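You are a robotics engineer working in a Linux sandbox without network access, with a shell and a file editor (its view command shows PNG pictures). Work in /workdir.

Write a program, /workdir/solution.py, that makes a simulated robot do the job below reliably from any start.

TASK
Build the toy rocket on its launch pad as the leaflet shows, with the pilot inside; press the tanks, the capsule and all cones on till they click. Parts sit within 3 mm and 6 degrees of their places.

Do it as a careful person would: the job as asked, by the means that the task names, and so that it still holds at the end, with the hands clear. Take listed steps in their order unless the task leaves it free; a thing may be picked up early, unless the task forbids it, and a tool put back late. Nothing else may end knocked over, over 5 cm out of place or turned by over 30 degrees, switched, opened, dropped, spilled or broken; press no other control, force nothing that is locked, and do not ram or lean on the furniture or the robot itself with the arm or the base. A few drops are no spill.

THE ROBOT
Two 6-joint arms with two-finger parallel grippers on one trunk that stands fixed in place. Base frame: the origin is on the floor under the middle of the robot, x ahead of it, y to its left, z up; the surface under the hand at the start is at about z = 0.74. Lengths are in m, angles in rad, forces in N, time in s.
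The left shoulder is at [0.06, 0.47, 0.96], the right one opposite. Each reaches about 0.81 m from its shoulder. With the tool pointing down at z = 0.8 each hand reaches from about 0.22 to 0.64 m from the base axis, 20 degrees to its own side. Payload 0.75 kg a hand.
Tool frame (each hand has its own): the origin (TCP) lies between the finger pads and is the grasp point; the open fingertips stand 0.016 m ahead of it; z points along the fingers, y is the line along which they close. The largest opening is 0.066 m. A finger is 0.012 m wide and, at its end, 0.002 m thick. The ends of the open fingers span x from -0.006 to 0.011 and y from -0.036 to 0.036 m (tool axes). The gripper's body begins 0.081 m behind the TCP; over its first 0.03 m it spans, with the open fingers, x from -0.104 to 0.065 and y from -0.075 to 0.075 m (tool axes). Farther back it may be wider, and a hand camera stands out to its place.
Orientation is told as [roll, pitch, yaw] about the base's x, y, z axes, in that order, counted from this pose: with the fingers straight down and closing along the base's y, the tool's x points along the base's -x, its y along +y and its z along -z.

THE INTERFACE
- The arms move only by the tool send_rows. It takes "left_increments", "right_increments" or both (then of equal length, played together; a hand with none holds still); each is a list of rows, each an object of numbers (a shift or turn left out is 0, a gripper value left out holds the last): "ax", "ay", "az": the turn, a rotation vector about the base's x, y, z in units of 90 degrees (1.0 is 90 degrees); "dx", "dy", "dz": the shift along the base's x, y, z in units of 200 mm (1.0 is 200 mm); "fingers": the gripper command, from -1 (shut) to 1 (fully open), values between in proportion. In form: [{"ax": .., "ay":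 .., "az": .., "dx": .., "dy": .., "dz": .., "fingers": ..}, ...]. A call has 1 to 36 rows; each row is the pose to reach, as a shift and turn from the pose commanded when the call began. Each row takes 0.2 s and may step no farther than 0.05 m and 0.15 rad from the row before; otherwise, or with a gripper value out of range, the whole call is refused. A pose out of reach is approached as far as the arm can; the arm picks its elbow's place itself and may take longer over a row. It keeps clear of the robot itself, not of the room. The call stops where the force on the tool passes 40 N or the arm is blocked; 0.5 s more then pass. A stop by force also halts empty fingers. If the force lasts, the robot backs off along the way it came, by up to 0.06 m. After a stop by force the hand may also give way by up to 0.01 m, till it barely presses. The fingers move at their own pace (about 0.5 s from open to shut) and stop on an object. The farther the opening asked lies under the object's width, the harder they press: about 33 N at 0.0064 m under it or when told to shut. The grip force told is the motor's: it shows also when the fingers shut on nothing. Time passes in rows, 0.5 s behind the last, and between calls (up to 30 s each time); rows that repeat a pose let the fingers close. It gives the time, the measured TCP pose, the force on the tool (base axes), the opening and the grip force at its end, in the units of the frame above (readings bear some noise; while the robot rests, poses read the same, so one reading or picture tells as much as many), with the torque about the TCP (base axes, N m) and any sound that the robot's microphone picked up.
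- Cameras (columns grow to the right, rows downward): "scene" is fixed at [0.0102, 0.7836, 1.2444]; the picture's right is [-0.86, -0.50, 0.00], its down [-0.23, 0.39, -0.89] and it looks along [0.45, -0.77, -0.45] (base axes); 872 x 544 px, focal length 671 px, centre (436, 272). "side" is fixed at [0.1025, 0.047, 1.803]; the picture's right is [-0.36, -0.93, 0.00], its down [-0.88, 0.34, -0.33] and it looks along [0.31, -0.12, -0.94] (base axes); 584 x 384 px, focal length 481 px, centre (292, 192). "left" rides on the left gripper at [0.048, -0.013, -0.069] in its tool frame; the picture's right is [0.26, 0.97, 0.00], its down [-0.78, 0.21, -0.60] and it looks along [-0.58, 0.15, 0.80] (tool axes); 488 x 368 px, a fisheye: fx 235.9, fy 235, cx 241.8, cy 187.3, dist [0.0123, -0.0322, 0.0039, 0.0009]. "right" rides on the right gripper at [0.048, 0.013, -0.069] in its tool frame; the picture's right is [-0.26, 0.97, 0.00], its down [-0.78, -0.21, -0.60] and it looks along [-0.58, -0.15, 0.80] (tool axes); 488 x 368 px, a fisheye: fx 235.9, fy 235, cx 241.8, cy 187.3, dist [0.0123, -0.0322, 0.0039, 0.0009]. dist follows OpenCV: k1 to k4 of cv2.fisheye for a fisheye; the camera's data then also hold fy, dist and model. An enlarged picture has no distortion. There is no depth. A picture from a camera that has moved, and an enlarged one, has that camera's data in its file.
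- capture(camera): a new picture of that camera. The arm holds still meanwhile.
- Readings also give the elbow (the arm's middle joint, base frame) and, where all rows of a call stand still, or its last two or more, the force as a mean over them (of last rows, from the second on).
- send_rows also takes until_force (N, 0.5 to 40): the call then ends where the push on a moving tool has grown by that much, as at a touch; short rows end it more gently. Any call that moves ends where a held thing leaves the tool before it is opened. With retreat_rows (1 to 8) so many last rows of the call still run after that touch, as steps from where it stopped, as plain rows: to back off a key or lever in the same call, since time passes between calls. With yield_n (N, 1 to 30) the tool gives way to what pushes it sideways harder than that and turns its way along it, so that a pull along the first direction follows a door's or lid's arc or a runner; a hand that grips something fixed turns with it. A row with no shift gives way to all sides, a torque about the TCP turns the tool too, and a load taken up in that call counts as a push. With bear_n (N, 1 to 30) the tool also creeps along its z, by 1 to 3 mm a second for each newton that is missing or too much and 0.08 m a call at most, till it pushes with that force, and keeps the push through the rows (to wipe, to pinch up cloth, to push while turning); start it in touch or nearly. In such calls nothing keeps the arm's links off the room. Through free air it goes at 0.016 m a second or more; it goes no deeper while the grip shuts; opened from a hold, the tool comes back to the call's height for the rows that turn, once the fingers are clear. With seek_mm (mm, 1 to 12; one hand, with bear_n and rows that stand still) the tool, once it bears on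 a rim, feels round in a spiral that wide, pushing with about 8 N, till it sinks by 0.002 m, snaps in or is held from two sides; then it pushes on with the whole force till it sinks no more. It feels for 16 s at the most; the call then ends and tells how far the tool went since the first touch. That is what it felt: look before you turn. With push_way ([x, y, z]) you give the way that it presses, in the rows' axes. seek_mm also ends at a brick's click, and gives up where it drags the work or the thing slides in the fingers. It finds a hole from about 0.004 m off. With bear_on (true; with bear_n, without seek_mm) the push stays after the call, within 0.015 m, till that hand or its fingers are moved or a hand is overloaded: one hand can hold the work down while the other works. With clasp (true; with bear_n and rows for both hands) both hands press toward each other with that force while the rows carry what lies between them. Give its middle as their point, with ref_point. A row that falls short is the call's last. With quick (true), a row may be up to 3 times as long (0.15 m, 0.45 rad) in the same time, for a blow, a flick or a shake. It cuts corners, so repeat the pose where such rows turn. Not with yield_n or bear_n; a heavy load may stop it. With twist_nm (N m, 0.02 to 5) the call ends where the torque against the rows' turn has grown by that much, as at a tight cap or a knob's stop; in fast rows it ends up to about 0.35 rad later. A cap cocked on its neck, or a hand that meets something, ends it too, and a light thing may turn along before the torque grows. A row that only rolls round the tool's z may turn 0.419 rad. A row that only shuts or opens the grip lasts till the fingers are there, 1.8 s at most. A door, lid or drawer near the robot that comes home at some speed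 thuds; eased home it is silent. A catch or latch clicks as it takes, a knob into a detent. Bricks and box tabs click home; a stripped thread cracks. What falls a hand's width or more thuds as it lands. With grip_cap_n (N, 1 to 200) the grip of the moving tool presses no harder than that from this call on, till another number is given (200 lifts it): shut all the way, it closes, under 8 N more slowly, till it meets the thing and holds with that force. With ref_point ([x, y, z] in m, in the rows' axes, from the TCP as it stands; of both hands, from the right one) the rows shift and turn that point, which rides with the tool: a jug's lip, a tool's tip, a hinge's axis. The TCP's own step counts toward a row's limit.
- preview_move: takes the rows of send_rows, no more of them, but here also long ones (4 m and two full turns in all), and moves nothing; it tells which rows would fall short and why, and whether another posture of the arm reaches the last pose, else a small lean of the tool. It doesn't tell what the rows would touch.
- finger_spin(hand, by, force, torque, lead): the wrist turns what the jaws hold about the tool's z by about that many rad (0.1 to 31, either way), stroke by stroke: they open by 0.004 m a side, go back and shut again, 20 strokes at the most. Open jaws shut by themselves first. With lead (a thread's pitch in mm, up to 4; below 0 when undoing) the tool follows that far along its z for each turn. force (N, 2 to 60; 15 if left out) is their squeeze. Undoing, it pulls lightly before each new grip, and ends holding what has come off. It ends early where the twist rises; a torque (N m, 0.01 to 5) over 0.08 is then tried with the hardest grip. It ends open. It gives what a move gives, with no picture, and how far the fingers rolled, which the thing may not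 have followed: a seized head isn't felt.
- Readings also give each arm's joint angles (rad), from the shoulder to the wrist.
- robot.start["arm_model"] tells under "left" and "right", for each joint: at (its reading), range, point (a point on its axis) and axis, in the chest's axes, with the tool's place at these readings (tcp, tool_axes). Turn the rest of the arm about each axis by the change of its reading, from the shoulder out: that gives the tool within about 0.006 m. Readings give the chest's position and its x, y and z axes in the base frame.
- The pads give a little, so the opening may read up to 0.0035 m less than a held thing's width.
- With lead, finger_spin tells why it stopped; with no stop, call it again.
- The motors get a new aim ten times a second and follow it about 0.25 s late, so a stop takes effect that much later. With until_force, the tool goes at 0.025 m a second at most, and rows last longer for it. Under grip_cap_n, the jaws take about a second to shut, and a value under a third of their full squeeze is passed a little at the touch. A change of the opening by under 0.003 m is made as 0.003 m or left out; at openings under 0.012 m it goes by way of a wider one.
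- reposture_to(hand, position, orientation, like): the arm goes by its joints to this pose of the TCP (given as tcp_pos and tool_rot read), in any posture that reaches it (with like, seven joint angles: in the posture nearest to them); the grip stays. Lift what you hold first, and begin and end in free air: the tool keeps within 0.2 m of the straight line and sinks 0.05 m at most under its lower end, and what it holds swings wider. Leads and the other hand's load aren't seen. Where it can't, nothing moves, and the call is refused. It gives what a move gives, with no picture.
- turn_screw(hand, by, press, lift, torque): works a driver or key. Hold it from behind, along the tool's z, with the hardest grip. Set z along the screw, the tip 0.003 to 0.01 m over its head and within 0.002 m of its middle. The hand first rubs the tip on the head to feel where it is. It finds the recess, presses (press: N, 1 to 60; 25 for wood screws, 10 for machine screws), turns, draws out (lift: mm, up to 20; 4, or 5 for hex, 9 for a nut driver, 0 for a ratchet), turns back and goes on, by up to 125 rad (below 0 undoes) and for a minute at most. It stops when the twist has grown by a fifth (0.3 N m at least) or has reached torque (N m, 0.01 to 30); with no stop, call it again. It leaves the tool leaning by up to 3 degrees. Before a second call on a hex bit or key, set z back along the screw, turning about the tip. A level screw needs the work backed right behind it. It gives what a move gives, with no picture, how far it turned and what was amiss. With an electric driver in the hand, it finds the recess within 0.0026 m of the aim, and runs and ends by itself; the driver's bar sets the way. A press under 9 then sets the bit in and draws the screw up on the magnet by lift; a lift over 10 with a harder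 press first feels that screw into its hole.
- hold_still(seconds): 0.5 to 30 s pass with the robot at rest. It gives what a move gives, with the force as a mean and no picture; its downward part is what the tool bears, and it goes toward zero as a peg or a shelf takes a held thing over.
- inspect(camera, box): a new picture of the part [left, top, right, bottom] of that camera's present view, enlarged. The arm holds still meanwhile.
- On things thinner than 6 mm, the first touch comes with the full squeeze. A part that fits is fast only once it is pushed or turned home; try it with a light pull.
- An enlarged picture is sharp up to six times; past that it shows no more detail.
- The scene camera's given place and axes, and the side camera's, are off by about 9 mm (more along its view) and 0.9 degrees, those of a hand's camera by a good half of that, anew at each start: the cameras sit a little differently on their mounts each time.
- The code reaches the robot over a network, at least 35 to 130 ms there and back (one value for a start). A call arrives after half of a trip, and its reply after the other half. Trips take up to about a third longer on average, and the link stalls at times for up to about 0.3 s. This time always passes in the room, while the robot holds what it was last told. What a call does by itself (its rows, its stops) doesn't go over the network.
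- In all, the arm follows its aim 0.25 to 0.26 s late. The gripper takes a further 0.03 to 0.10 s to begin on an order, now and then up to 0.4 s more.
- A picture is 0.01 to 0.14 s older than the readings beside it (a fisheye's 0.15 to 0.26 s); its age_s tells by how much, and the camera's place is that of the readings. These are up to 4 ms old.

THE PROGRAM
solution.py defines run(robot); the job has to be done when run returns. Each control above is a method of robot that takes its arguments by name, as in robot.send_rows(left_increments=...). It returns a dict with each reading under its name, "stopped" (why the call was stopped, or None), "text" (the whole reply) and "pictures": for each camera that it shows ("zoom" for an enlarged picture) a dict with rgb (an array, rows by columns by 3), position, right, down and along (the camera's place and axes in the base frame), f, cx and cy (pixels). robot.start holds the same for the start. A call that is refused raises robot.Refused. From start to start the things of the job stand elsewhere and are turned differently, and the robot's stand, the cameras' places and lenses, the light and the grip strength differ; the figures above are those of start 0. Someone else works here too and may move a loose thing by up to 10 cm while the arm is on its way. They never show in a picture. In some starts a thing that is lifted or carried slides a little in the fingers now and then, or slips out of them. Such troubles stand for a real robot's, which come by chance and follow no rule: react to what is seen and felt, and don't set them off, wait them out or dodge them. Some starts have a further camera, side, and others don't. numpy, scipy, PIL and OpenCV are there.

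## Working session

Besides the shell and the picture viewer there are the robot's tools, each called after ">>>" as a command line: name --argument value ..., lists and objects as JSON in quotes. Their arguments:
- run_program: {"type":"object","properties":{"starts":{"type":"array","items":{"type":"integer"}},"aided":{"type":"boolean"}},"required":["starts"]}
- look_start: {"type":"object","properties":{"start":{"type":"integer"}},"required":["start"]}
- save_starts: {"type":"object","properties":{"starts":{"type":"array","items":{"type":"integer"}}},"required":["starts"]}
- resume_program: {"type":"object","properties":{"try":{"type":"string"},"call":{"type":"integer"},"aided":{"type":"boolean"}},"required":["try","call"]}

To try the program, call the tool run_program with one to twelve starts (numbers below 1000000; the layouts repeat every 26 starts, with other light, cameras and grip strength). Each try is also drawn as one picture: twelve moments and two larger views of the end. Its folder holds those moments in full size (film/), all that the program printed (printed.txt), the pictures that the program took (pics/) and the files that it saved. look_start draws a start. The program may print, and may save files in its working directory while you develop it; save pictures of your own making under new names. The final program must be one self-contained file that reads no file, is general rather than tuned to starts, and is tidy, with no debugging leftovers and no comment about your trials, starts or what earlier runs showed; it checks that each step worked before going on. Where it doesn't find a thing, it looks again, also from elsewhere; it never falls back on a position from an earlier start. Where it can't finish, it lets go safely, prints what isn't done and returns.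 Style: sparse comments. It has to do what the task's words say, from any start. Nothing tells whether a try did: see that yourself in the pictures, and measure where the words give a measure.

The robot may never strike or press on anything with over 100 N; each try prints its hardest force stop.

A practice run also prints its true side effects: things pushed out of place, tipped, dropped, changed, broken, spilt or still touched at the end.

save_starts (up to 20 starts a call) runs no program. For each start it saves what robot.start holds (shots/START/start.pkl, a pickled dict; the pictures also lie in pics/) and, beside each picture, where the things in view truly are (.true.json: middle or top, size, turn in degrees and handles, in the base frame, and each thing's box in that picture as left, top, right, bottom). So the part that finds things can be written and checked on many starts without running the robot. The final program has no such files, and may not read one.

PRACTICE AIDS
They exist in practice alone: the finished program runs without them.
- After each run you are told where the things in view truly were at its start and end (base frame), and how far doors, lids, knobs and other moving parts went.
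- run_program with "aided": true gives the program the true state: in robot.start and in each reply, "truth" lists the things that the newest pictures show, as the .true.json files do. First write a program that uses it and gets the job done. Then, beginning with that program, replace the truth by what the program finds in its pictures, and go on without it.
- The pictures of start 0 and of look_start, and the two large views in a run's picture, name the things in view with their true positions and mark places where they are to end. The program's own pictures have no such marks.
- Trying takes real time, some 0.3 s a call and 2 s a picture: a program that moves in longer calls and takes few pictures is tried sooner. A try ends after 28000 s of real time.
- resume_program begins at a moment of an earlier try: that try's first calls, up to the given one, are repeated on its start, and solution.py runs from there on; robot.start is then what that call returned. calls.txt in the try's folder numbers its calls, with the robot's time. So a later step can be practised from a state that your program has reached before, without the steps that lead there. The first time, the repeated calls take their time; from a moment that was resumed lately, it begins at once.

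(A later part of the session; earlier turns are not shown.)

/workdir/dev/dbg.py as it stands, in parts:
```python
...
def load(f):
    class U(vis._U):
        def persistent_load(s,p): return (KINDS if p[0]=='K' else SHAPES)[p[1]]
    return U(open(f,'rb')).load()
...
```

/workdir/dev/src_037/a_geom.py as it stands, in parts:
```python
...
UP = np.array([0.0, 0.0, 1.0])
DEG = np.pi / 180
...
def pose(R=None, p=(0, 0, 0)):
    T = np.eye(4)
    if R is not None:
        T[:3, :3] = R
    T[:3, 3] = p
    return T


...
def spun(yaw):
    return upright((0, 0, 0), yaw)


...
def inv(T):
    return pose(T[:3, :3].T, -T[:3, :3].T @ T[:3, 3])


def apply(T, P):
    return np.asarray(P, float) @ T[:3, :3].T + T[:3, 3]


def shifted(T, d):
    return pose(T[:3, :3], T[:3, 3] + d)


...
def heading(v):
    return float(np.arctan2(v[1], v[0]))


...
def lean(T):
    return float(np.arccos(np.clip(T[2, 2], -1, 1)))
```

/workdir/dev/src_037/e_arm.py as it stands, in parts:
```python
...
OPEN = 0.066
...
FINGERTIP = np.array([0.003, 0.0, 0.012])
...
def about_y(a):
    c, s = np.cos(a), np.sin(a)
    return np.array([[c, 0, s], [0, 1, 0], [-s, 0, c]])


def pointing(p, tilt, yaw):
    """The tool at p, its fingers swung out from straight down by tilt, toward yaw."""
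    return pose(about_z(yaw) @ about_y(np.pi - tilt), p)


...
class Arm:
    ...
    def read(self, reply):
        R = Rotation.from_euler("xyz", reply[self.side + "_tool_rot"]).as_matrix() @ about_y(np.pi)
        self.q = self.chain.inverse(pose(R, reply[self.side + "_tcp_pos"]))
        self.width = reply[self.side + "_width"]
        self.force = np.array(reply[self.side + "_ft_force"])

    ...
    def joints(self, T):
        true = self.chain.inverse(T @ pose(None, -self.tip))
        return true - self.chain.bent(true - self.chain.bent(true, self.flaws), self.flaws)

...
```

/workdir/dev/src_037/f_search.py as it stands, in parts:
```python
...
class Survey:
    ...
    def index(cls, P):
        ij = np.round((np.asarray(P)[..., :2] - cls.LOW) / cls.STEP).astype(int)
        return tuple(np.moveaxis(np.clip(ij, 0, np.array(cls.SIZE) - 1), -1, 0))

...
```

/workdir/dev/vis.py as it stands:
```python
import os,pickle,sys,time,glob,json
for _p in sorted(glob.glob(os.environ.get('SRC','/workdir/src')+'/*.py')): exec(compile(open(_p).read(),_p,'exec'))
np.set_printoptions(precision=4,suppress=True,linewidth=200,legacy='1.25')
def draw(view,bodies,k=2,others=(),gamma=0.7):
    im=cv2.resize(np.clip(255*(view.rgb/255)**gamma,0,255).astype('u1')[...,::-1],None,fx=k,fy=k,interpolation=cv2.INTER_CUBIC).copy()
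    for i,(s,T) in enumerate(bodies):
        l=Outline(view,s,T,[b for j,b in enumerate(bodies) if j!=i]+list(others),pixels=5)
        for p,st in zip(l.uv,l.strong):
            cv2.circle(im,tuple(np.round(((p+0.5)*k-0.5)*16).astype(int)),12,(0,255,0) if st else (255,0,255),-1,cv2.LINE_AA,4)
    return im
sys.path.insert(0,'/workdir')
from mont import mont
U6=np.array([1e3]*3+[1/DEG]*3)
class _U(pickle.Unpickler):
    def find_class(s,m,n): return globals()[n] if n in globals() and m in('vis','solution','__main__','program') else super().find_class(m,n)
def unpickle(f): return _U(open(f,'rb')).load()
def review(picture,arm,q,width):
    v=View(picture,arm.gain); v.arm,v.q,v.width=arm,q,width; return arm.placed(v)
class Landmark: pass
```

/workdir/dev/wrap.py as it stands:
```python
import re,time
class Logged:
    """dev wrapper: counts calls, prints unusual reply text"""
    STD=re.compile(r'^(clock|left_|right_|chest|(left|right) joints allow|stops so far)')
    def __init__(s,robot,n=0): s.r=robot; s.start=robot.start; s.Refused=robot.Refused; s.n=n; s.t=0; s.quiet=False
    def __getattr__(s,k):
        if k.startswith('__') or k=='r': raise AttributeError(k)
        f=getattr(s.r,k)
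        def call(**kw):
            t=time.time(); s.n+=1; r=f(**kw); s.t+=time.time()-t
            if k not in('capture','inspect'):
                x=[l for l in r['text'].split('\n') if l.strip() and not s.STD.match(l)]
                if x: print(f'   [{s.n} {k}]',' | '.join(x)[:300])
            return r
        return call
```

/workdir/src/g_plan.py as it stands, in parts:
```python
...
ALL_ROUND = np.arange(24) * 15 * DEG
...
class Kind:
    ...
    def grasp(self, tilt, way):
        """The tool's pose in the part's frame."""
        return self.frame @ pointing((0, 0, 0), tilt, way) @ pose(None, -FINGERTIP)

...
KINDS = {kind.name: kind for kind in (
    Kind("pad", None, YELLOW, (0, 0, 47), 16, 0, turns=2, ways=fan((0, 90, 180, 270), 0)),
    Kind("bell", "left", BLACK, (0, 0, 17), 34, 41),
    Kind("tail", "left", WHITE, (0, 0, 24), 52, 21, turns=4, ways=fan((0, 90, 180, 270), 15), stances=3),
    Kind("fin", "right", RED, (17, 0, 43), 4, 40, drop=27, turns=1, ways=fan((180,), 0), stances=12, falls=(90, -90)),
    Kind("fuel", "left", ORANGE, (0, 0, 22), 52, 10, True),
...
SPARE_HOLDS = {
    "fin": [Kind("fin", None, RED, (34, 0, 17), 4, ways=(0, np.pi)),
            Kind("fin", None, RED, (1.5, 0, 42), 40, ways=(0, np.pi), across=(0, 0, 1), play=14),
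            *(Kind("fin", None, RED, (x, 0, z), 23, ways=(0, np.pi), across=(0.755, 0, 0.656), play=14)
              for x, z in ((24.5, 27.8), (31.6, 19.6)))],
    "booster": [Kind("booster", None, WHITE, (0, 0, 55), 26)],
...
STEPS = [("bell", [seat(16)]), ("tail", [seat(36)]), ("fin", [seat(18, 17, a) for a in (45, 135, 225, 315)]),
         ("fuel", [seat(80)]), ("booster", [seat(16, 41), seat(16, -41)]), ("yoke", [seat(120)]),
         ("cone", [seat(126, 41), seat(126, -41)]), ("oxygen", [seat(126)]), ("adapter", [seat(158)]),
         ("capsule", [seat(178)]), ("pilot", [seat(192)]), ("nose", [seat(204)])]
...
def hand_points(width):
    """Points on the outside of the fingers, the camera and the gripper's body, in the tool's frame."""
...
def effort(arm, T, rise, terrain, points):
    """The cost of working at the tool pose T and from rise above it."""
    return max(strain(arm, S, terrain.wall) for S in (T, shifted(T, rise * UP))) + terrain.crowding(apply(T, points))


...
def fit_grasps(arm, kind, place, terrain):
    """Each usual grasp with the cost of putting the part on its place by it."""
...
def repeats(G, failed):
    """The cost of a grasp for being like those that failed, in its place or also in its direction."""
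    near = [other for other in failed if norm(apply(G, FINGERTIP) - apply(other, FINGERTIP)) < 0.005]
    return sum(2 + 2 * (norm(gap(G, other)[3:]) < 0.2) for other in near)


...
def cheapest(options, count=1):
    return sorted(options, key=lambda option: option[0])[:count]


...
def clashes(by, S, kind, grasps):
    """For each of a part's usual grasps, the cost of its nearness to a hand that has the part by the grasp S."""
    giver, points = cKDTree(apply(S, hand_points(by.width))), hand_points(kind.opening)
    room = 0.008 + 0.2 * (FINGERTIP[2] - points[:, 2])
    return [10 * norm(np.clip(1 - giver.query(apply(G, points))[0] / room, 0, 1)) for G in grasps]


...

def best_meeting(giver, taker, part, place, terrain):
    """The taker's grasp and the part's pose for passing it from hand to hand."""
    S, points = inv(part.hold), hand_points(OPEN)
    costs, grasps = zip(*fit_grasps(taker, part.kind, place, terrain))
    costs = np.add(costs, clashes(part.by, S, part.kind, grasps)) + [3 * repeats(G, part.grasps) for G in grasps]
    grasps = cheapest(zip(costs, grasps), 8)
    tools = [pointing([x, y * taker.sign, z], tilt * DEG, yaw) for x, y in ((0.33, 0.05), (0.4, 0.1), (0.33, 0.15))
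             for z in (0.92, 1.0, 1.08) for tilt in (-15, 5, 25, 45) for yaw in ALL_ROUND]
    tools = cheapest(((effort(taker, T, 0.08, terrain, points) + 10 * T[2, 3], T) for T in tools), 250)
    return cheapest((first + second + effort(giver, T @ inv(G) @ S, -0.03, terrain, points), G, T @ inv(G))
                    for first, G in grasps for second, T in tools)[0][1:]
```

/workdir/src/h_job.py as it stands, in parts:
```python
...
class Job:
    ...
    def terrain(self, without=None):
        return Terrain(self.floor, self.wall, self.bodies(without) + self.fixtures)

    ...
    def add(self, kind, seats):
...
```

View /workdir/v/a.png

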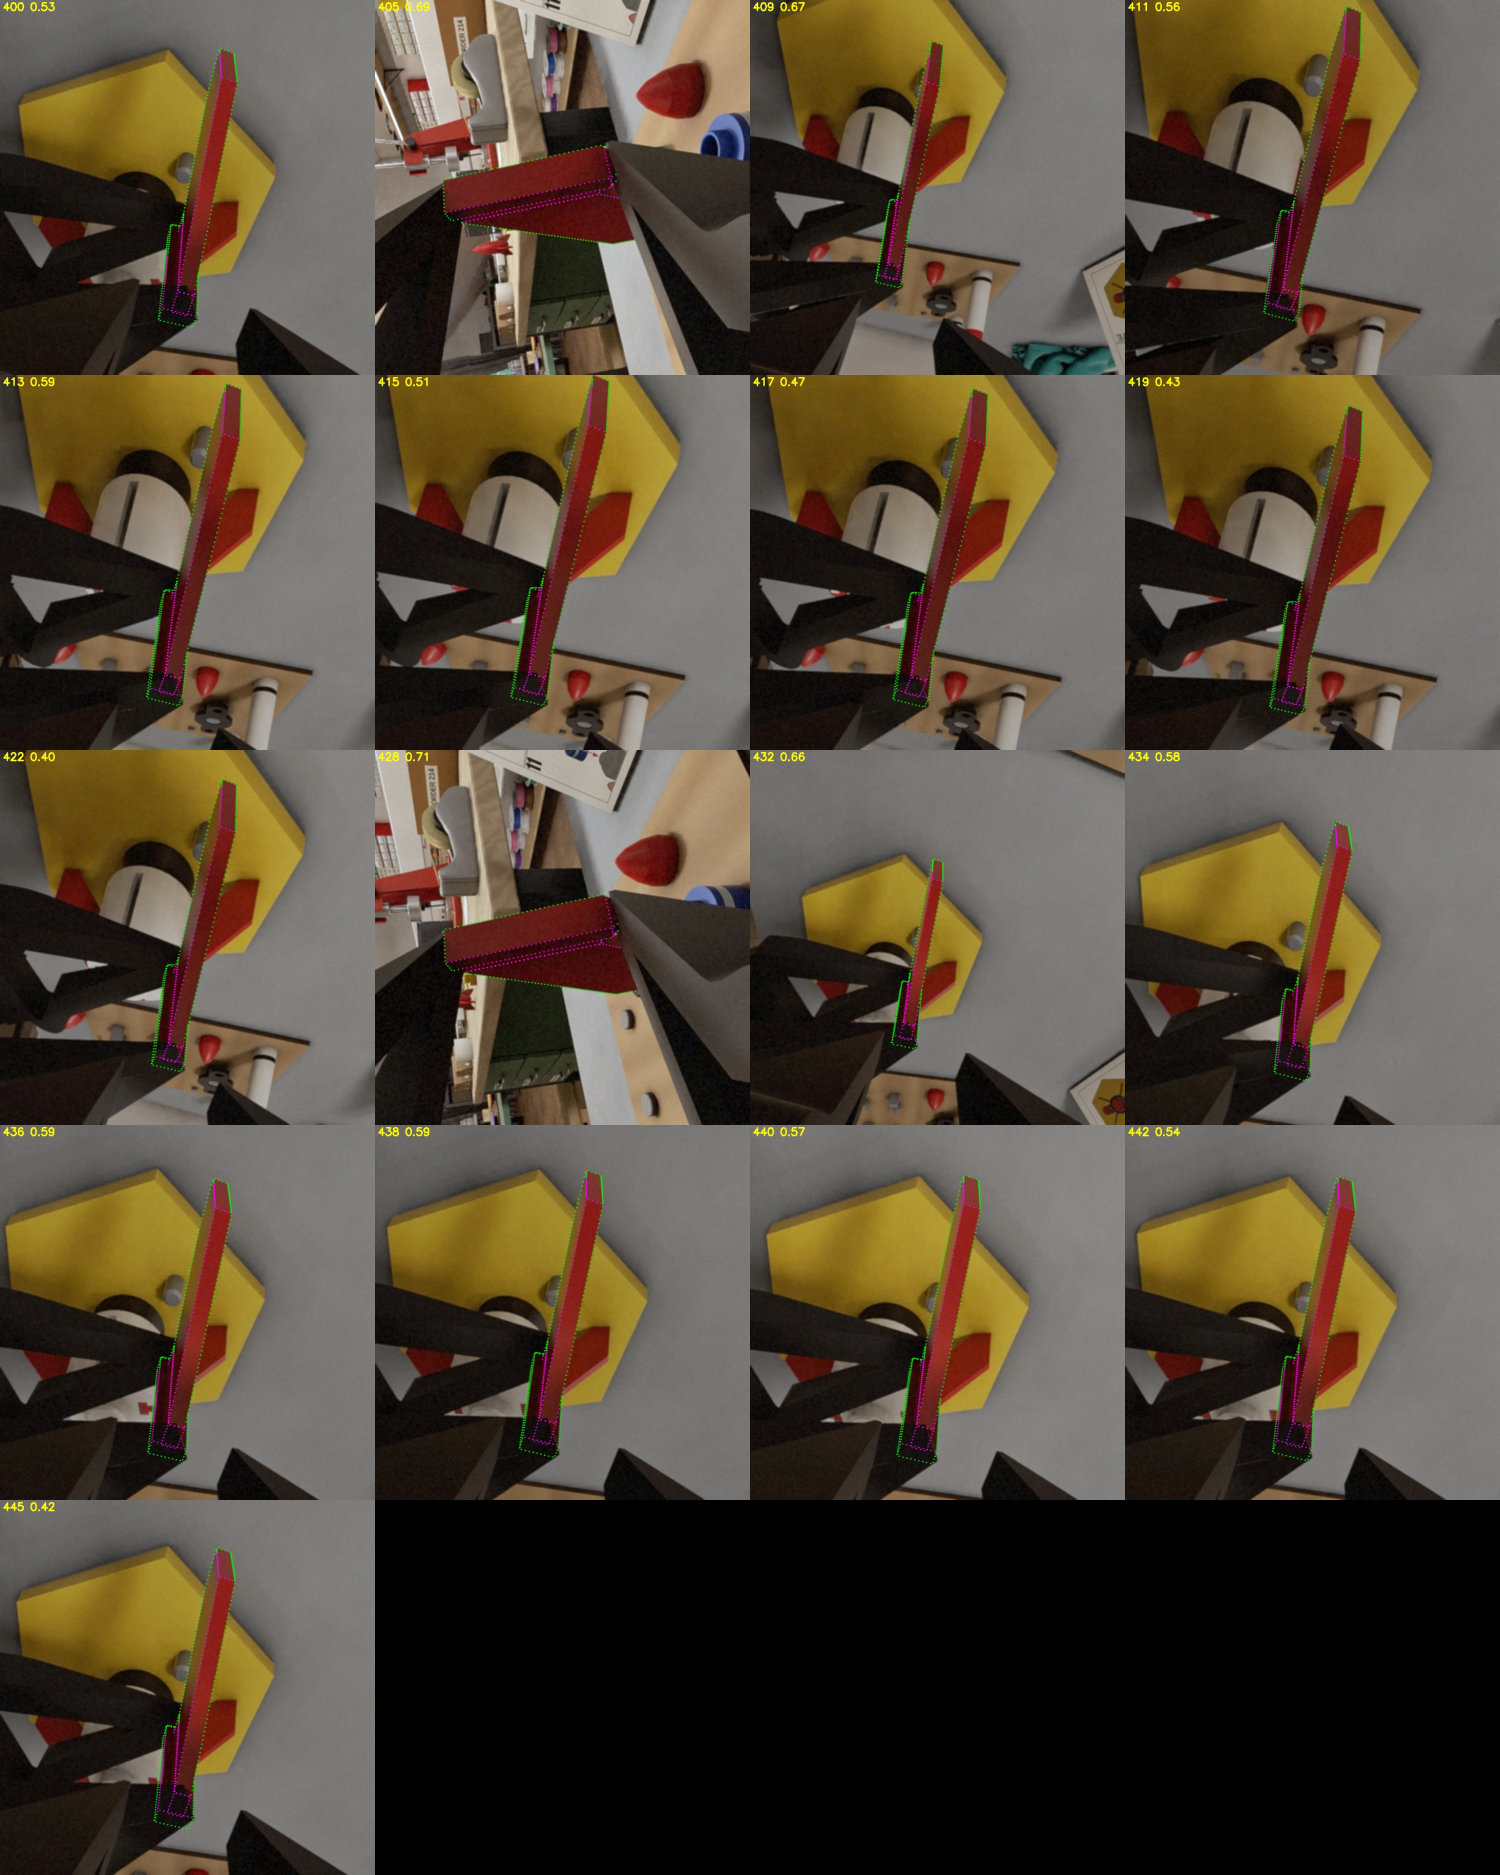

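```bash
cd /workdir/dev; cat ed.py; cat > /tmp/x.py <<'E'
from ed import *
s=open(G).read()
a=s.index('def best_meeting')
s=s[:a]+'''def best_meeting(giver, taker, part, place, terrain):
    """The taker's grasp and the part's pose for passing it from hand to hand, with a free way in from above."""
    S, points, options = inv(part.hold), hand_points(OPEN), []
    costs, grasps = zip(*fit_grasps(taker, part.kind, place, terrain))
    costs = np.add(costs, [3 * repeats(G, part.grasps) for G in grasps])
    for tilt in np.arange(-30, 46, 15) * DEG:
        tools = [pointing([x, y * taker.sign, z], tilt, yaw) for x, y in ((0.33, 0.05), (0.4, 0.1), (0.33, 0.15))
                 for z in (0.92, 1.0, 1.08) for yaw in ALL_ROUND]
        way_in = [pose(None, height * tools[0][2, :3]) for height in (0, 0.012, 0.024, 0.04)]
        risks = np.max([clashes(part.by, S, part.kind, grasps @ step) for step in way_in], 0)
        tools = cheapest(((effort(taker, T, 0.08, terrain, points) + 10 * T[2, 3], T) for T in tools), 60)
        options += [(first + second + effort(giver, T @ inv(G) @ S, -0.03, terrain, points), G, T @ inv(G))
                    for first, G in cheapest(zip(costs + risks, grasps), 6) for second, T in tools]
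    return cheapest(options)[0][1:]
'''
open(G,'w').write(s)
E
PYTHONPATH=. python /tmp/x.py; cat t_spare.py | head -60; grep -h -B3 "meeting" ../runs/039_start*/log.txt | grep -E "HOLD|meeting" | cut -c1-150 | head -70
```

```text
def sub(p,a,b,new):
    s=open(p).read(); i=s.index(a); j=s.index(b,i) if b else len(s); open(p,'w').write(s[:i]+new+s[j:])
def rep(p,a,b):
    s=open(p).read(); assert a in s,a; open(p,'w').write(s.replace(a,b))
J,A,G,F,D,C,B=['/workdir/src/'+n+'.py' for n in('h_job','e_arm','g_plan','f_search','d_vision','c_models','b_shapes')]
from t_fall import *
for run in ('030_start44','029_start17'):
    job,arm,vs=case(run)
    kind=KINDS['fin']; job.loose=[p for p in job.loose if p.kind is not kind]
    for p in job.loose: p.side=p.kind.side
    for k in job.built[2:]: pass
    job.built=job.built[:2]+[(kind,s) for s in dict(STEPS)['fin'][:3]]
    t=time.time(); job.search(arm,vs,[kind],True); part=job.loose[-1]; print(time.time()-t,part.kind.name,part.middle())
    job.pad.T=job.pad.T@spun(heading(job.other(arm).chain.shoulder-job.pad.T[:3,3])-heading((job.pad.T@dict(STEPS)["fin"][3])[:3,0])); ter=job.terrain(part)
    for by in SPARE_HOLDS['fin']:
        t=time.time(); c,by,S=best_spare(arm,kind,[by],part.T,ter,[]); print(by.width,round(c,1),round(taking(arm,by,part.T,S,ter,[]),1),(part.T@S)[:3,2],S[:3,2],(arm.joints(part.T@S)/DEG).round(),time.time()-t)
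        part.by,part.hold=by,inv(S); taker=job.other(arm); seat=dict(STEPS)["fin"][3]
        t=time.time(); G,T=best_meeting(arm,taker,part,job.pad.T@seat,job.terrain()); pts=hand_points(OPEN)
        print('   meet',round(time.time()-t),T[:3,3],round(lean(T)/DEG),'clash',clashes(by,S,kind,[G]),'G',G[:3,2],'giver',(T@S)[:3,2],(arm.joints(T@S)/DEG).round(),round(effort(arm,T@S,-.03,ter,pts),1),'taker',(T@G)[:3,2],(taker.joints(T@G)/DEG).round(),round(effort(taker,T@G,.08,ter,pts),1))
        part.hold=None
    print(job.spare_hold(part))
     meeting [0.3179 0.0379 0.864 ] 3 clash [0.0] [ 52.  41. 109. 134.  72. 106.] [-48.  30.  78. -24.  76.  96.]
     meeting [0.4    0.0648 0.8732] 17 clash [0.9033603948619808] [  73.   43.   89. -124.   50.   33.] [-34.  20. 103. -55.  47.  95.]
     meeting [0.4    0.0648 0.8732] 17 clash [2.6471030587728706] [  73.   43.   89. -124.   50.   32.] [-34.  20. 103. -55.  47.  95.]
     meeting [0.4    0.0648 0.8732] 17 clash [4.1196903781431295] [  73.   43.   88. -123.   49.   31.] [-34.  20. 103. -55.  47.  95.]
     meeting [0.4    0.0728 0.8689] 11 clash [10.041796753933559] [  73.   45.   88. -127.   51.   40.] [-40.  22.  91. -22.  56.  63.]
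     meeting [0.4    0.0648 0.8732] 17 clash [3.5017336182731285] [  73.   43.   88. -122.   48.   31.] [-34.  20. 103. -55.  47.  95.]
     meeting [0.4    0.0728 0.8689] 11 clash [9.826170476565652] [  73.   45.   88. -127.   51.   40.] [-40.  22.  91. -22.  56.  63.]
     meeting [0.3148 0.1412 0.9444] 36 clash [0.0] [ 54.  43.  83. 120.  58. -56.] [-42.  15.  83. -15.  87. -73.]
     meeting [0.3071 0.15   0.8661] 43 clash [0.0] [ 62.  47.  90. 146.  51. -73.] [-44.  24.  86. -11.  82. -44.]
     meeting [0.3516 0.0558 0.8661] 4 clash [14.57142785462269] [ 44.  47.  87. 109.  69. -51.] [-66.  29.  79.  26.  71. -92.]
     meeting [0.4116 0.1    0.9426] 10 clash [9.058526048070982] [ 46.  43.  77. 116.  50. -30.] [-55.  19.  79.  22.  69. -63.]
     meeting [0.3571 0.1573 0.9485] 50 clash [1.059143993130472] [ 56.  48.  80. 131.  60.  82.] [-56.   9.  92.  13.  76. 104.]
     meeting [0.3571 0.0427 0.8685] 50 clash [0.0] [ 42.  44.  94. 111.  69. -48.] [-62.  24.  84.  14.  62. 127.]
     meeting [0.3102 0.1386 0.8661] 43 clash [0.10425882943277193] [ 82.  42.  75. -79.  43. 103.] [-44.  19.  93. -13.  74. -70.]
     meeting [0.3469 0.1545 0.9444] 36 clash [9.57927928215684] [ 58.  46.  82. 132.  58.  93.] [-56.   9.  91.  15.  76. 106.]
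     meeting [0.3241 0.0279 0.8661] 43 clash [0.0] [ 53.  36. 120. 161.  68.  10.] [ -51.   24.   84.  -17.   61. -122.]
     meeting [0.3148 0.1412 0.9444] 36 clash [0.0] [ 52.  42.  84. 123.  59. -57.] [-42.  14.  84. -18.  85. -71.]
     meeting [0.3515 0.0127 1.0413] 31 clash [0.0] [  76.   42.   93. -137.   89.  -21.] [-56.  -0.  98.  -2.  36.   3.]
     meeting [0.3102 0.1386 0.9461] 43 clash [0.0] [ 51.  48.  68. 104.  65. -36.] [-43.  14.  84. -12.  85. -75.]
     meeting [0.3475 0.05   0.8644] 36 clash [0.0] [ 42.  47.  93. 118.  70. 141.] [-62.  26.  81.  13.  65. 112.]
     meeting [0.3212 0.0348 0.8644] 36 clash [0.0] [ 44.  46. 101. 123.  76. -68.] [ -51.   27.   80.  -16.   67. -107.]
     meeting [0.3521 0.0559 0.8661] 43 clash [19.86387562588367] [44. 45. 86. 88. 71. 89.] [-64.  29.  77.  15.  70. 100.]
     meeting [0.3469 0.0455 0.8644] 36 clash [0.0] [ 48.  42. 105. 133.  69. 120.] [-62.  24.  85.  12.  60. 131.]
     meeting [0.3102 0.1386 0.8661] 43 clash [0.0] [ 82.  43.  74. -79.  43. 103.] [-44.  20.  92. -12.  72. -68.]
     meeting [0.3652 0.05   0.8732] 17 clash [0.0] [ 43.  45.  90. 105.  66. -55.] [ -74.   25.   94.   56.   57. -101.]
     meeting [0.3652 0.05   0.8732] 17 clash [0.0] [ 43.  45.  90. 105.  66. -55.] [ -74.   25.   94.   56.   57. -101.]
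     meeting [0.3572 0.05   0.8689] 11 clash [6.3866689837301] [ 43.  46.  90. 107.  68. -51.] [-67.  26.  85.  29.  60. -77.]
     meeting [0.3241 0.0279 0.8661] 43 clash [0.0] [ 54.  36. 120. 156.  70.  13.] [ -53.   25.   84.  -13.   66. -123.]
     meeting [0.3652 0.05   0.8732] 17 clash [0.0] [ 42.  46.  85. 101.  71. -53.] [ -73.   24.   95.   53.   61. -102.]
     meeting [0.3652 0.05   0.8732] 17 clash [0.0] [ 42.  46.  84. 100.  71. -53.] [ -73.   24.   95.   53.   61. -102.]
     meeting [0.3572 0.05   0.8689] 11 clash [4.055828348317876] [ 42.  47.  85. 102.  73. -50.] [-66.  24.  86.  27.  64. -78.]
     meeting [0.3199 0.1442 0.9426] 10 clash [11.403079667544556] [51. 48. 65. 95. 54. 20.] [-39.  17.  82. -25.  90. 112.]
     meeting [0.3102 0.1386 0.8661] 43 clash [0.0] [ 81.  42.  75. -77.  47.  99.] [-43.  19.  93. -17.  73. -69.]
```

```bash
cd /workdir/dev; cat > t_meet.py <<'E'
from dbg import *
job=load('/workdir/runs/039_start0/ck_276.pkl')
kind=KINDS['fin']; part=next(p for p in job.loose if p.kind is kind)
arm=job.arms['right']; taker=job.arms['left']; seat=dict(STEPS)['fin'][3]
job.pad.T=job.pad.T@spun(heading(taker.chain.shoulder-job.pad.T[:3,3])-heading((job.pad.T@seat)[:3,0]))
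ter=job.terrain(part); pts=hand_points(OPEN)
usual=[kind.grasp(28*DEG,w) for w in kind.ways]
for by in SPARE_HOLDS['fin']:
  for way in by.ways:
    for tilt in (60,90,120,-60,-90,-120) if by.width>.01 else (45,90,135,-45,-90,180):
        S=by.grasp(tilt*DEG,way); part.by,part.hold=by,inv(S); part.grasps=[]
        t=time.time(); G,T=best_meeting(arm,taker,part,job.pad.T@seat,ter)
        path=[inv(T)@shifted(T@G,h*UP) for h in (0,.012,.024,.04)]
        print((by.grip*1e3).round(),round(way/DEG),tilt,'first',round(min(clashes(by,S,kind,usual)),1),f'{time.time()-t:.1f}s lean',round(lean(T)/DEG),'clash',np.round(clashes(by,S,kind,path),1),'giver',round(effort(arm,T@S,-.03,ter,pts),1),(arm.joints(T@S)/DEG).round(),'taker',round(effort(taker,T@G,.08,ter,pts),1),round(lean(T@G@pose(about_y(np.pi),0*UP))/DEG))
E
python t_meet.py
```

```text
[34.  0. 17.] 0 45 first 57.5 0.9s lean 2 clash [57.5 52.8 55.2 55. ] giver 0.8 [ 53.  43.  68.  43.  62. -89.] taker 0.0 30
[34.  0. 17.] 0 90 first 0.0 0.9s lean 24 clash [0. 0. 0. 0.] giver 1.1 [ 56.  45.  63.  69.  49. -91.] taker 0.5 45
[34.  0. 17.] 0 135 first 0.0 0.9s lean 24 clash [0. 0. 0. 0.] giver 2.2 [  45.   46.   77.  111.   92. -125.] taker 0.0 45
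[34.  0. 17.] 0 -45 first 70.4 0.9s lean 1 clash [60.4 48.5 53.1 39.1] giver 1.1 [  71.   43.   71.  -50.   39. -111.] taker 0.7 15
[34.  0. 17.] 0 -90 first 14.8 0.9s lean 51 clash [1.6 0.  0.  0. ] giver 1.5 [  76.   38.   70.  -31.   41. -135.] taker 0.5 30
[34.  0. 17.] 0 180 first 0.0 0.9s lean 58 clash [0. 0. 0. 0.] giver 1.6 [ 50.  45. 105. 142.  98.  20.] taker 1.4 30
[34.  0. 17.] 180 45 first 86.8 0.9s lean 29 clash [67.  65.7 58.4 51.2] giver 0.1 [ 68.  34.  73. -10.  60.  23.] taker 0.7 15
[34.  0. 17.] 180 90 first 37.3 0.9s lean 14 clash [1.8 1.8 0.  0. ] giver 1.8 [ 84.  41.  75. -96.  51. 112.] taker 0.5 0
[34.  0. 17.] 180 135 first 0.0 0.9s lean 51 clash [0. 0. 0. 0.] giver 2.6 [  45.   44.   90.  115.   56. -140.] taker 1.1 30
[34.  0. 17.] 180 -45 first 45.5 0.9s lean 5 clash [21.9 10.6 12.4 17.1] giver 0.7 [51. 44. 71. 53. 62. 82.] taker 0.0 30
[34.  0. 17.] 180 -90 first 0.0 0.9s lean 9 clash [0. 0. 0. 0.] giver 0.8 [45. 44. 77. 85. 75. 62.] taker 0.0 30
[34.  0. 17.] 180 180 first 0.0 0.9s lean 51 clash [0. 0. 0. 0.] giver 7.1 [  51.   49.  101.  145.  105. -160.] taker 1.4 30
[ 2.  0. 42.] 0 60 first 0.0 0.9s lean 9 clash [0.4 0.3 0.  0. ] giver 0.9 [ 43.  48.  81.  87.  78. -32.] taker 0.3 30
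[ 2.  0. 42.] 0 90 first 0.0 0.9s lean 9 clash [0.3 0.  0.  0. ] giver 1.1 [ 42.  48.  78.  85.  78. -35.] taker 0.0 30
[ 2.  0. 42.] 0 120 first 0.0 0.9s lean 9 clash [0.3 0.2 0.  0. ] giver 1.0 [ 44.  42.  93. 101.  66. -50.] taker 0.1 30
[ 2.  0. 42.] 0 -60 first 46.7 0.9s lean 44 clash [35.2 28.9 25.6 14. ] giver 0.3 [ 48.  45.  65.  53.  71. -36.] taker 1.2 30
[ 2.  0. 42.] 0 -90 first 52.6 0.9s lean 44 clash [39.6 34.9 31.4 14.7] giver 0.5 [53. 45. 61. 38. 44. 28.] taker 1.1 30
[ 2.  0. 42.] 0 -120 first 43.6 1.0s lean 44 clash [34.7 29.3 23.8 11.9] giver 0.4 [52. 32. 90. 65. 41. 19.] taker 0.8 30
[ 2.  0. 42.] 180 60 first 43.6 0.9s lean 44 clash [34.7 29.3 23.8 11.9] giver 0.6 [ 73.  47.  62. -60.  47. -35.] taker 0.7 30
[ 2.  0. 42.] 180 90 first 52.6 0.9s lean 44 clash [39.6 34.9 31.4 14.7] giver 0.5 [ 75.  45.  62. -38.  37. -41.] taker 0.5 30
[ 2.  0. 42.] 180 120 first 46.7 0.9s lean 29 clash [35.2 26.7 21.1 13. ] giver 0.7 [ 80.  47.  69. -85.  40.  27.] taker 0.1 15
[ 2.  0. 42.] 180 -60 first 0.0 1.0s lean 9 clash [0.3 0.2 0.  0. ] giver 2.2 [ 43.  47.  82.  87.  78. 147.] taker 0.3 30
[ 2.  0. 42.] 180 -90 first 0.0 0.9s lean 9 clash [0.3 0.  0.  0. ] giver 2.2 [ 42.  47.  80.  85.  77. 144.] taker 0.0 30
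[ 2.  0. 42.] 180 -120 first 0.0 0.9s lean 9 clash [0.4 0.3 0.  0. ] giver 2.1 [ 44.  41.  95. 101.  66. 129.] taker 0.1 30
[24.  0. 28.] 0 60 first 51.6 1.0s lean 9 clash [51.8 50.2 48.8 44. ] giver 0.1 [58. 31. 84. 27. 37. 12.] taker 0.0 30
[24.  0. 28.] 0 90 first 40.9 0.9s lean 6 clash [42.4 40.8 36.6 29.6] giver 0.7 [ 51.  45.  74.  79.  40. -48.] taker 0.0 15
[24.  0. 28.] 0 120 first 24.8 1.0s lean 13 clash [24.8 18.8  8.9  0. ] giver 1.7 [ 49.  41. 100. 114.  63. -90.] taker 0.4 15
[24.  0. 28.] 0 -60 first 8.2 1.0s lean 36 clash [6.1 2.7 0.  0. ] giver 1.7 [ 53.  50.  69. 111.  57. -23.] taker 1.2 15
[24.  0. 28.] 0 -90 first 0.0 1.0s lean 51 clash [0. 0. 0. 0.] giver 1.2 [ 44.  44.  94. 110.  70. -53.] taker 1.5 30
[24.  0. 28.] 0 -120 first 0.0 0.9s lean 51 clash [0. 0. 0. 0.] giver 1.6 [ 47.  47.  88. 124.  57. -56.] taker 1.4 30
[24.  0. 28.] 180 60 first 11.0 1.0s lean 44 clash [6.8 6.5 0.  0. ] giver 0.8 [ 86.  46.  74. -95.  90.  34.] taker 1.1 30
[24.  0. 28.] 180 90 first 0.0 1.1s lean 51 clash [0. 0. 0. 0.] giver 1.9 [  75.   48.   86. -126.   60.   51.] taker 0.9 30
[24.  0. 28.] 180 120 first 0.0 1.0s lean 51 clash [0. 0. 0. 0.] giver 1.0 [  85.   45.   74. -108.   61.   31.] taker 0.6 30
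[24.  0. 28.] 180 -60 first 45.8 1.0s lean 6 clash [45.1 44.5 39.3 34.8] giver 0.6 [ 69.  44.  67. -51.  34. -42.] taker 0.5 15
[24.  0. 28.] 180 -90 first 36.3 1.0s lean 6 clash [37.4 33.4 25.1 14. ] giver 0.7 [ 72.  44.  76. -90.  34. -20.] taker 0.2 15
[24.  0. 28.] 180 -120 first 16.7 1.0s lean 9 clash [17.4  7.4  1.5  0. ] giver 1.5 [  72.   47.   86. -132.   45.   -3.] taker 0.1 30
[32.  0. 20.] 0 60 first 52.1 1.0s lean 9 clash [51.2 50.3 47.6 42.3] giver 0.1 [56. 36. 77. 34. 48. -6.] taker 0.1 30
[32.  0. 20.] 0 90 first 41.8 1.0s lean 6 clash [42.6 40.6 36.4 26.7] giver 0.8 [ 51.  46.  75.  80.  39. -50.] taker 0.0 15
[32.  0. 20.] 0 120 first 21.3 1.0s lean 21 clash [21.8 16.6  9.8  0.2] giver 1.3 [ 58.  42.  79. 109.  50. -65.] taker 0.2 0
[32.  0. 20.] 0 -60 first 0.0 1.0s lean 51 clash [0. 0. 0. 0.] giver 1.5 [ 44.  47.  89. 109.  70. -51.] taker 0.9 30
[32.  0. 20.] 0 -90 first 0.0 1.0s lean 51 clash [0. 0. 0. 0.] giver 1.1 [ 43.  45.  93. 109.  71. -53.] taker 1.5 30
[32.  0. 20.] 0 -120 first 0.0 1.0s lean 51 clash [0. 0. 0. 0.] giver 1.5 [ 46.  46.  89. 123.  58. -56.] taker 1.4 30
[32.  0. 20.] 180 60 first 0.0 1.0s lean 51 clash [0. 0. 0. 0.] giver 0.8 [ 86.  43.  77. -94.  89.  29.] taker 1.1 30
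[32.  0. 20.] 180 90 first 0.0 1.0s lean 51 clash [0. 0. 0. 0.] giver 1.5 [  75.   47.   90. -127.   61.   53.] taker 0.9 30
[32.  0. 20.] 180 120 first 0.0 1.0s lean 51 clash [0. 0. 0. 0.] giver 1.0 [  86.   43.   77. -109.   62.   32.] taker 0.6 30
[32.  0. 20.] 180 -60 first 46.3 1.0s lean 9 clash [44.5 44.3 40.5 35.4] giver 0.3 [ 74.  36.  78. -40.  45. -51.] taker 0.7 30
[32.  0. 20.] 180 -90 first 35.1 1.0s lean 6 clash [35.8 31.5 21.  12.8] giver 0.7 [ 72.  46.  73. -89.  34. -21.] taker 0.2 15
[32.  0. 20.] 180 -120 first 9.9 1.0s lean 9 clash [10.1  4.1  0.   0. ] giver 0.9 [  76.   46.   71. -102.   54.  -31.] taker 0.2 30
```

```bash
cd /workdir/dev; cat > t_meet2.py <<'E'
from dbg import *
job=load('/workdir/runs/039_start0/ck_276.pkl')
kind=KINDS['fin']; part=next(p for p in job.loose if p.kind is kind)
arm=job.arms['right']; taker=job.arms['left']; seat=dict(STEPS)['fin'][3]
job.pad.T=job.pad.T@spun(heading(taker.chain.shoulder-job.pad.T[:3,3])-heading((job.pad.T@seat)[:3,0]))
ter=job.terrain(part); pts=hand_points(OPEN); by=SPARE_HOLDS['fin'][1]
def get(n):
    pic,P,tool,w,gain,fits,built=unpickle(f'/workdir/runs/039_start0/ov/{n:04d}.pkl'); return tool,dict(fits)['fin'],w
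for a,bs in ((405,(409,411,413,419,422)),(428,(432,434,436,442,445))):
    tool,T,w=get(a); S=inv(T)@tool; print('giver tip in fin',(apply(S,FINGERTIP)*1e3).round(1),'z',S[:3,2].round(2),'x',S[:3,0].round(2),'y',S[:3,1].round(2),w)
    for b in bs:
        tool,T,w=get(b); G=inv(T)@tool; print('  taker tip',(apply(G,FINGERTIP)*1e3).round(1),'z',G[:3,2].round(2),'up',T[2,:3].round(2),'w',w,np.round(clashes(by,S,kind,[G]),1))
    part.by,part.hold=by,inv(S); part.grasps=[]
    G,T=best_meeting(arm,taker,part,job.pad.T@seat,ter)
    path=[inv(T)@shifted(T@G,h*UP) for h in (0,.012,.024,.04)]
    print('new: z',G[:3,2].round(2),'up',T[2,:3].round(2),np.round(clashes(by,S,kind,path),1),round(effort(arm,T@S,-.03,ter,pts),1),(arm.joints(T@S)/DEG).round())
E
python t_meet2.py
```

```text
giver tip in fin [ 3.2  1.7 42.7] z [ 0.53 -0.85 -0.03] x [-0.85 -0.53  0.05] y [-0.06  0.   -1.  ] 0.0386
  taker tip [11.1 -3.9 86.6] z [-0.49 -0.   -0.87] up [-0.29  0.03  0.96] w 0.0257 [0.]
  taker tip [ 4.9  2.5 88.7] z [-0.48 -0.   -0.88] up [-0.29  0.03  0.96] w 0.0257 [0.]
  taker tip [ 3.9 -0.9 77.3] z [-0.47 -0.01 -0.88] up [-0.31  0.04  0.95] w 0.0258 [10.3]
  taker tip [ 6.4  0.  75. ] z [-0.47 -0.   -0.88] up [-0.32  0.05  0.95] w 0.0257 [11.2]
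  taker tip [ 7.1  0.1 76.2] z [-0.47 -0.02 -0.88] up [-0.33  0.06  0.94] w 0.0258 [9.4]
new: z [-0.47  0.   -0.88] up [ 0.22 -0.    0.97] [4.6 1.6 0.  0. ] 1.4 [  82.   46.   78. -123.   61.   52.]
giver tip in fin [ 2.9  1.9 42.5] z [ 0.53 -0.85 -0.02] x [-0.85 -0.53  0.04] y [-0.05 -0.   -1.  ] 0.0386
  taker tip [13.2 -4.6 84.2] z [-0.25  0.   -0.97] up [-0.2   0.03  0.98] w 0.0257 [0.]
  taker tip [ 6.9  1.9 83.6] z [-0.24  0.01 -0.97] up [-0.2   0.02  0.98] w 0.0257 [0.]
  taker tip [10.   1.1 75.4] z [-0.25 -0.   -0.97] up [-0.2   0.03  0.98] w 0.0258 [6.1]
  taker tip [ 9.5  0.2 74.9] z [-0.24 -0.   -0.97] up [-0.2   0.03  0.98] w 0.0256 [4.5]
  taker tip [ 8.3 -0.3 71. ] z [-0.24 -0.01 -0.97] up [-0.22  0.04  0.97] w 0.0257 [8.6]
new: z [-0.47  0.   -0.88] up [ 0.22 -0.    0.97] [4.3 1.1 0.  0. ] 1.4 [  82.   46.   78. -124.   61.   52.]
```

```bash
cd /workdir; cp dev/main_drop.py solution.py
```

```text
(no output)
```

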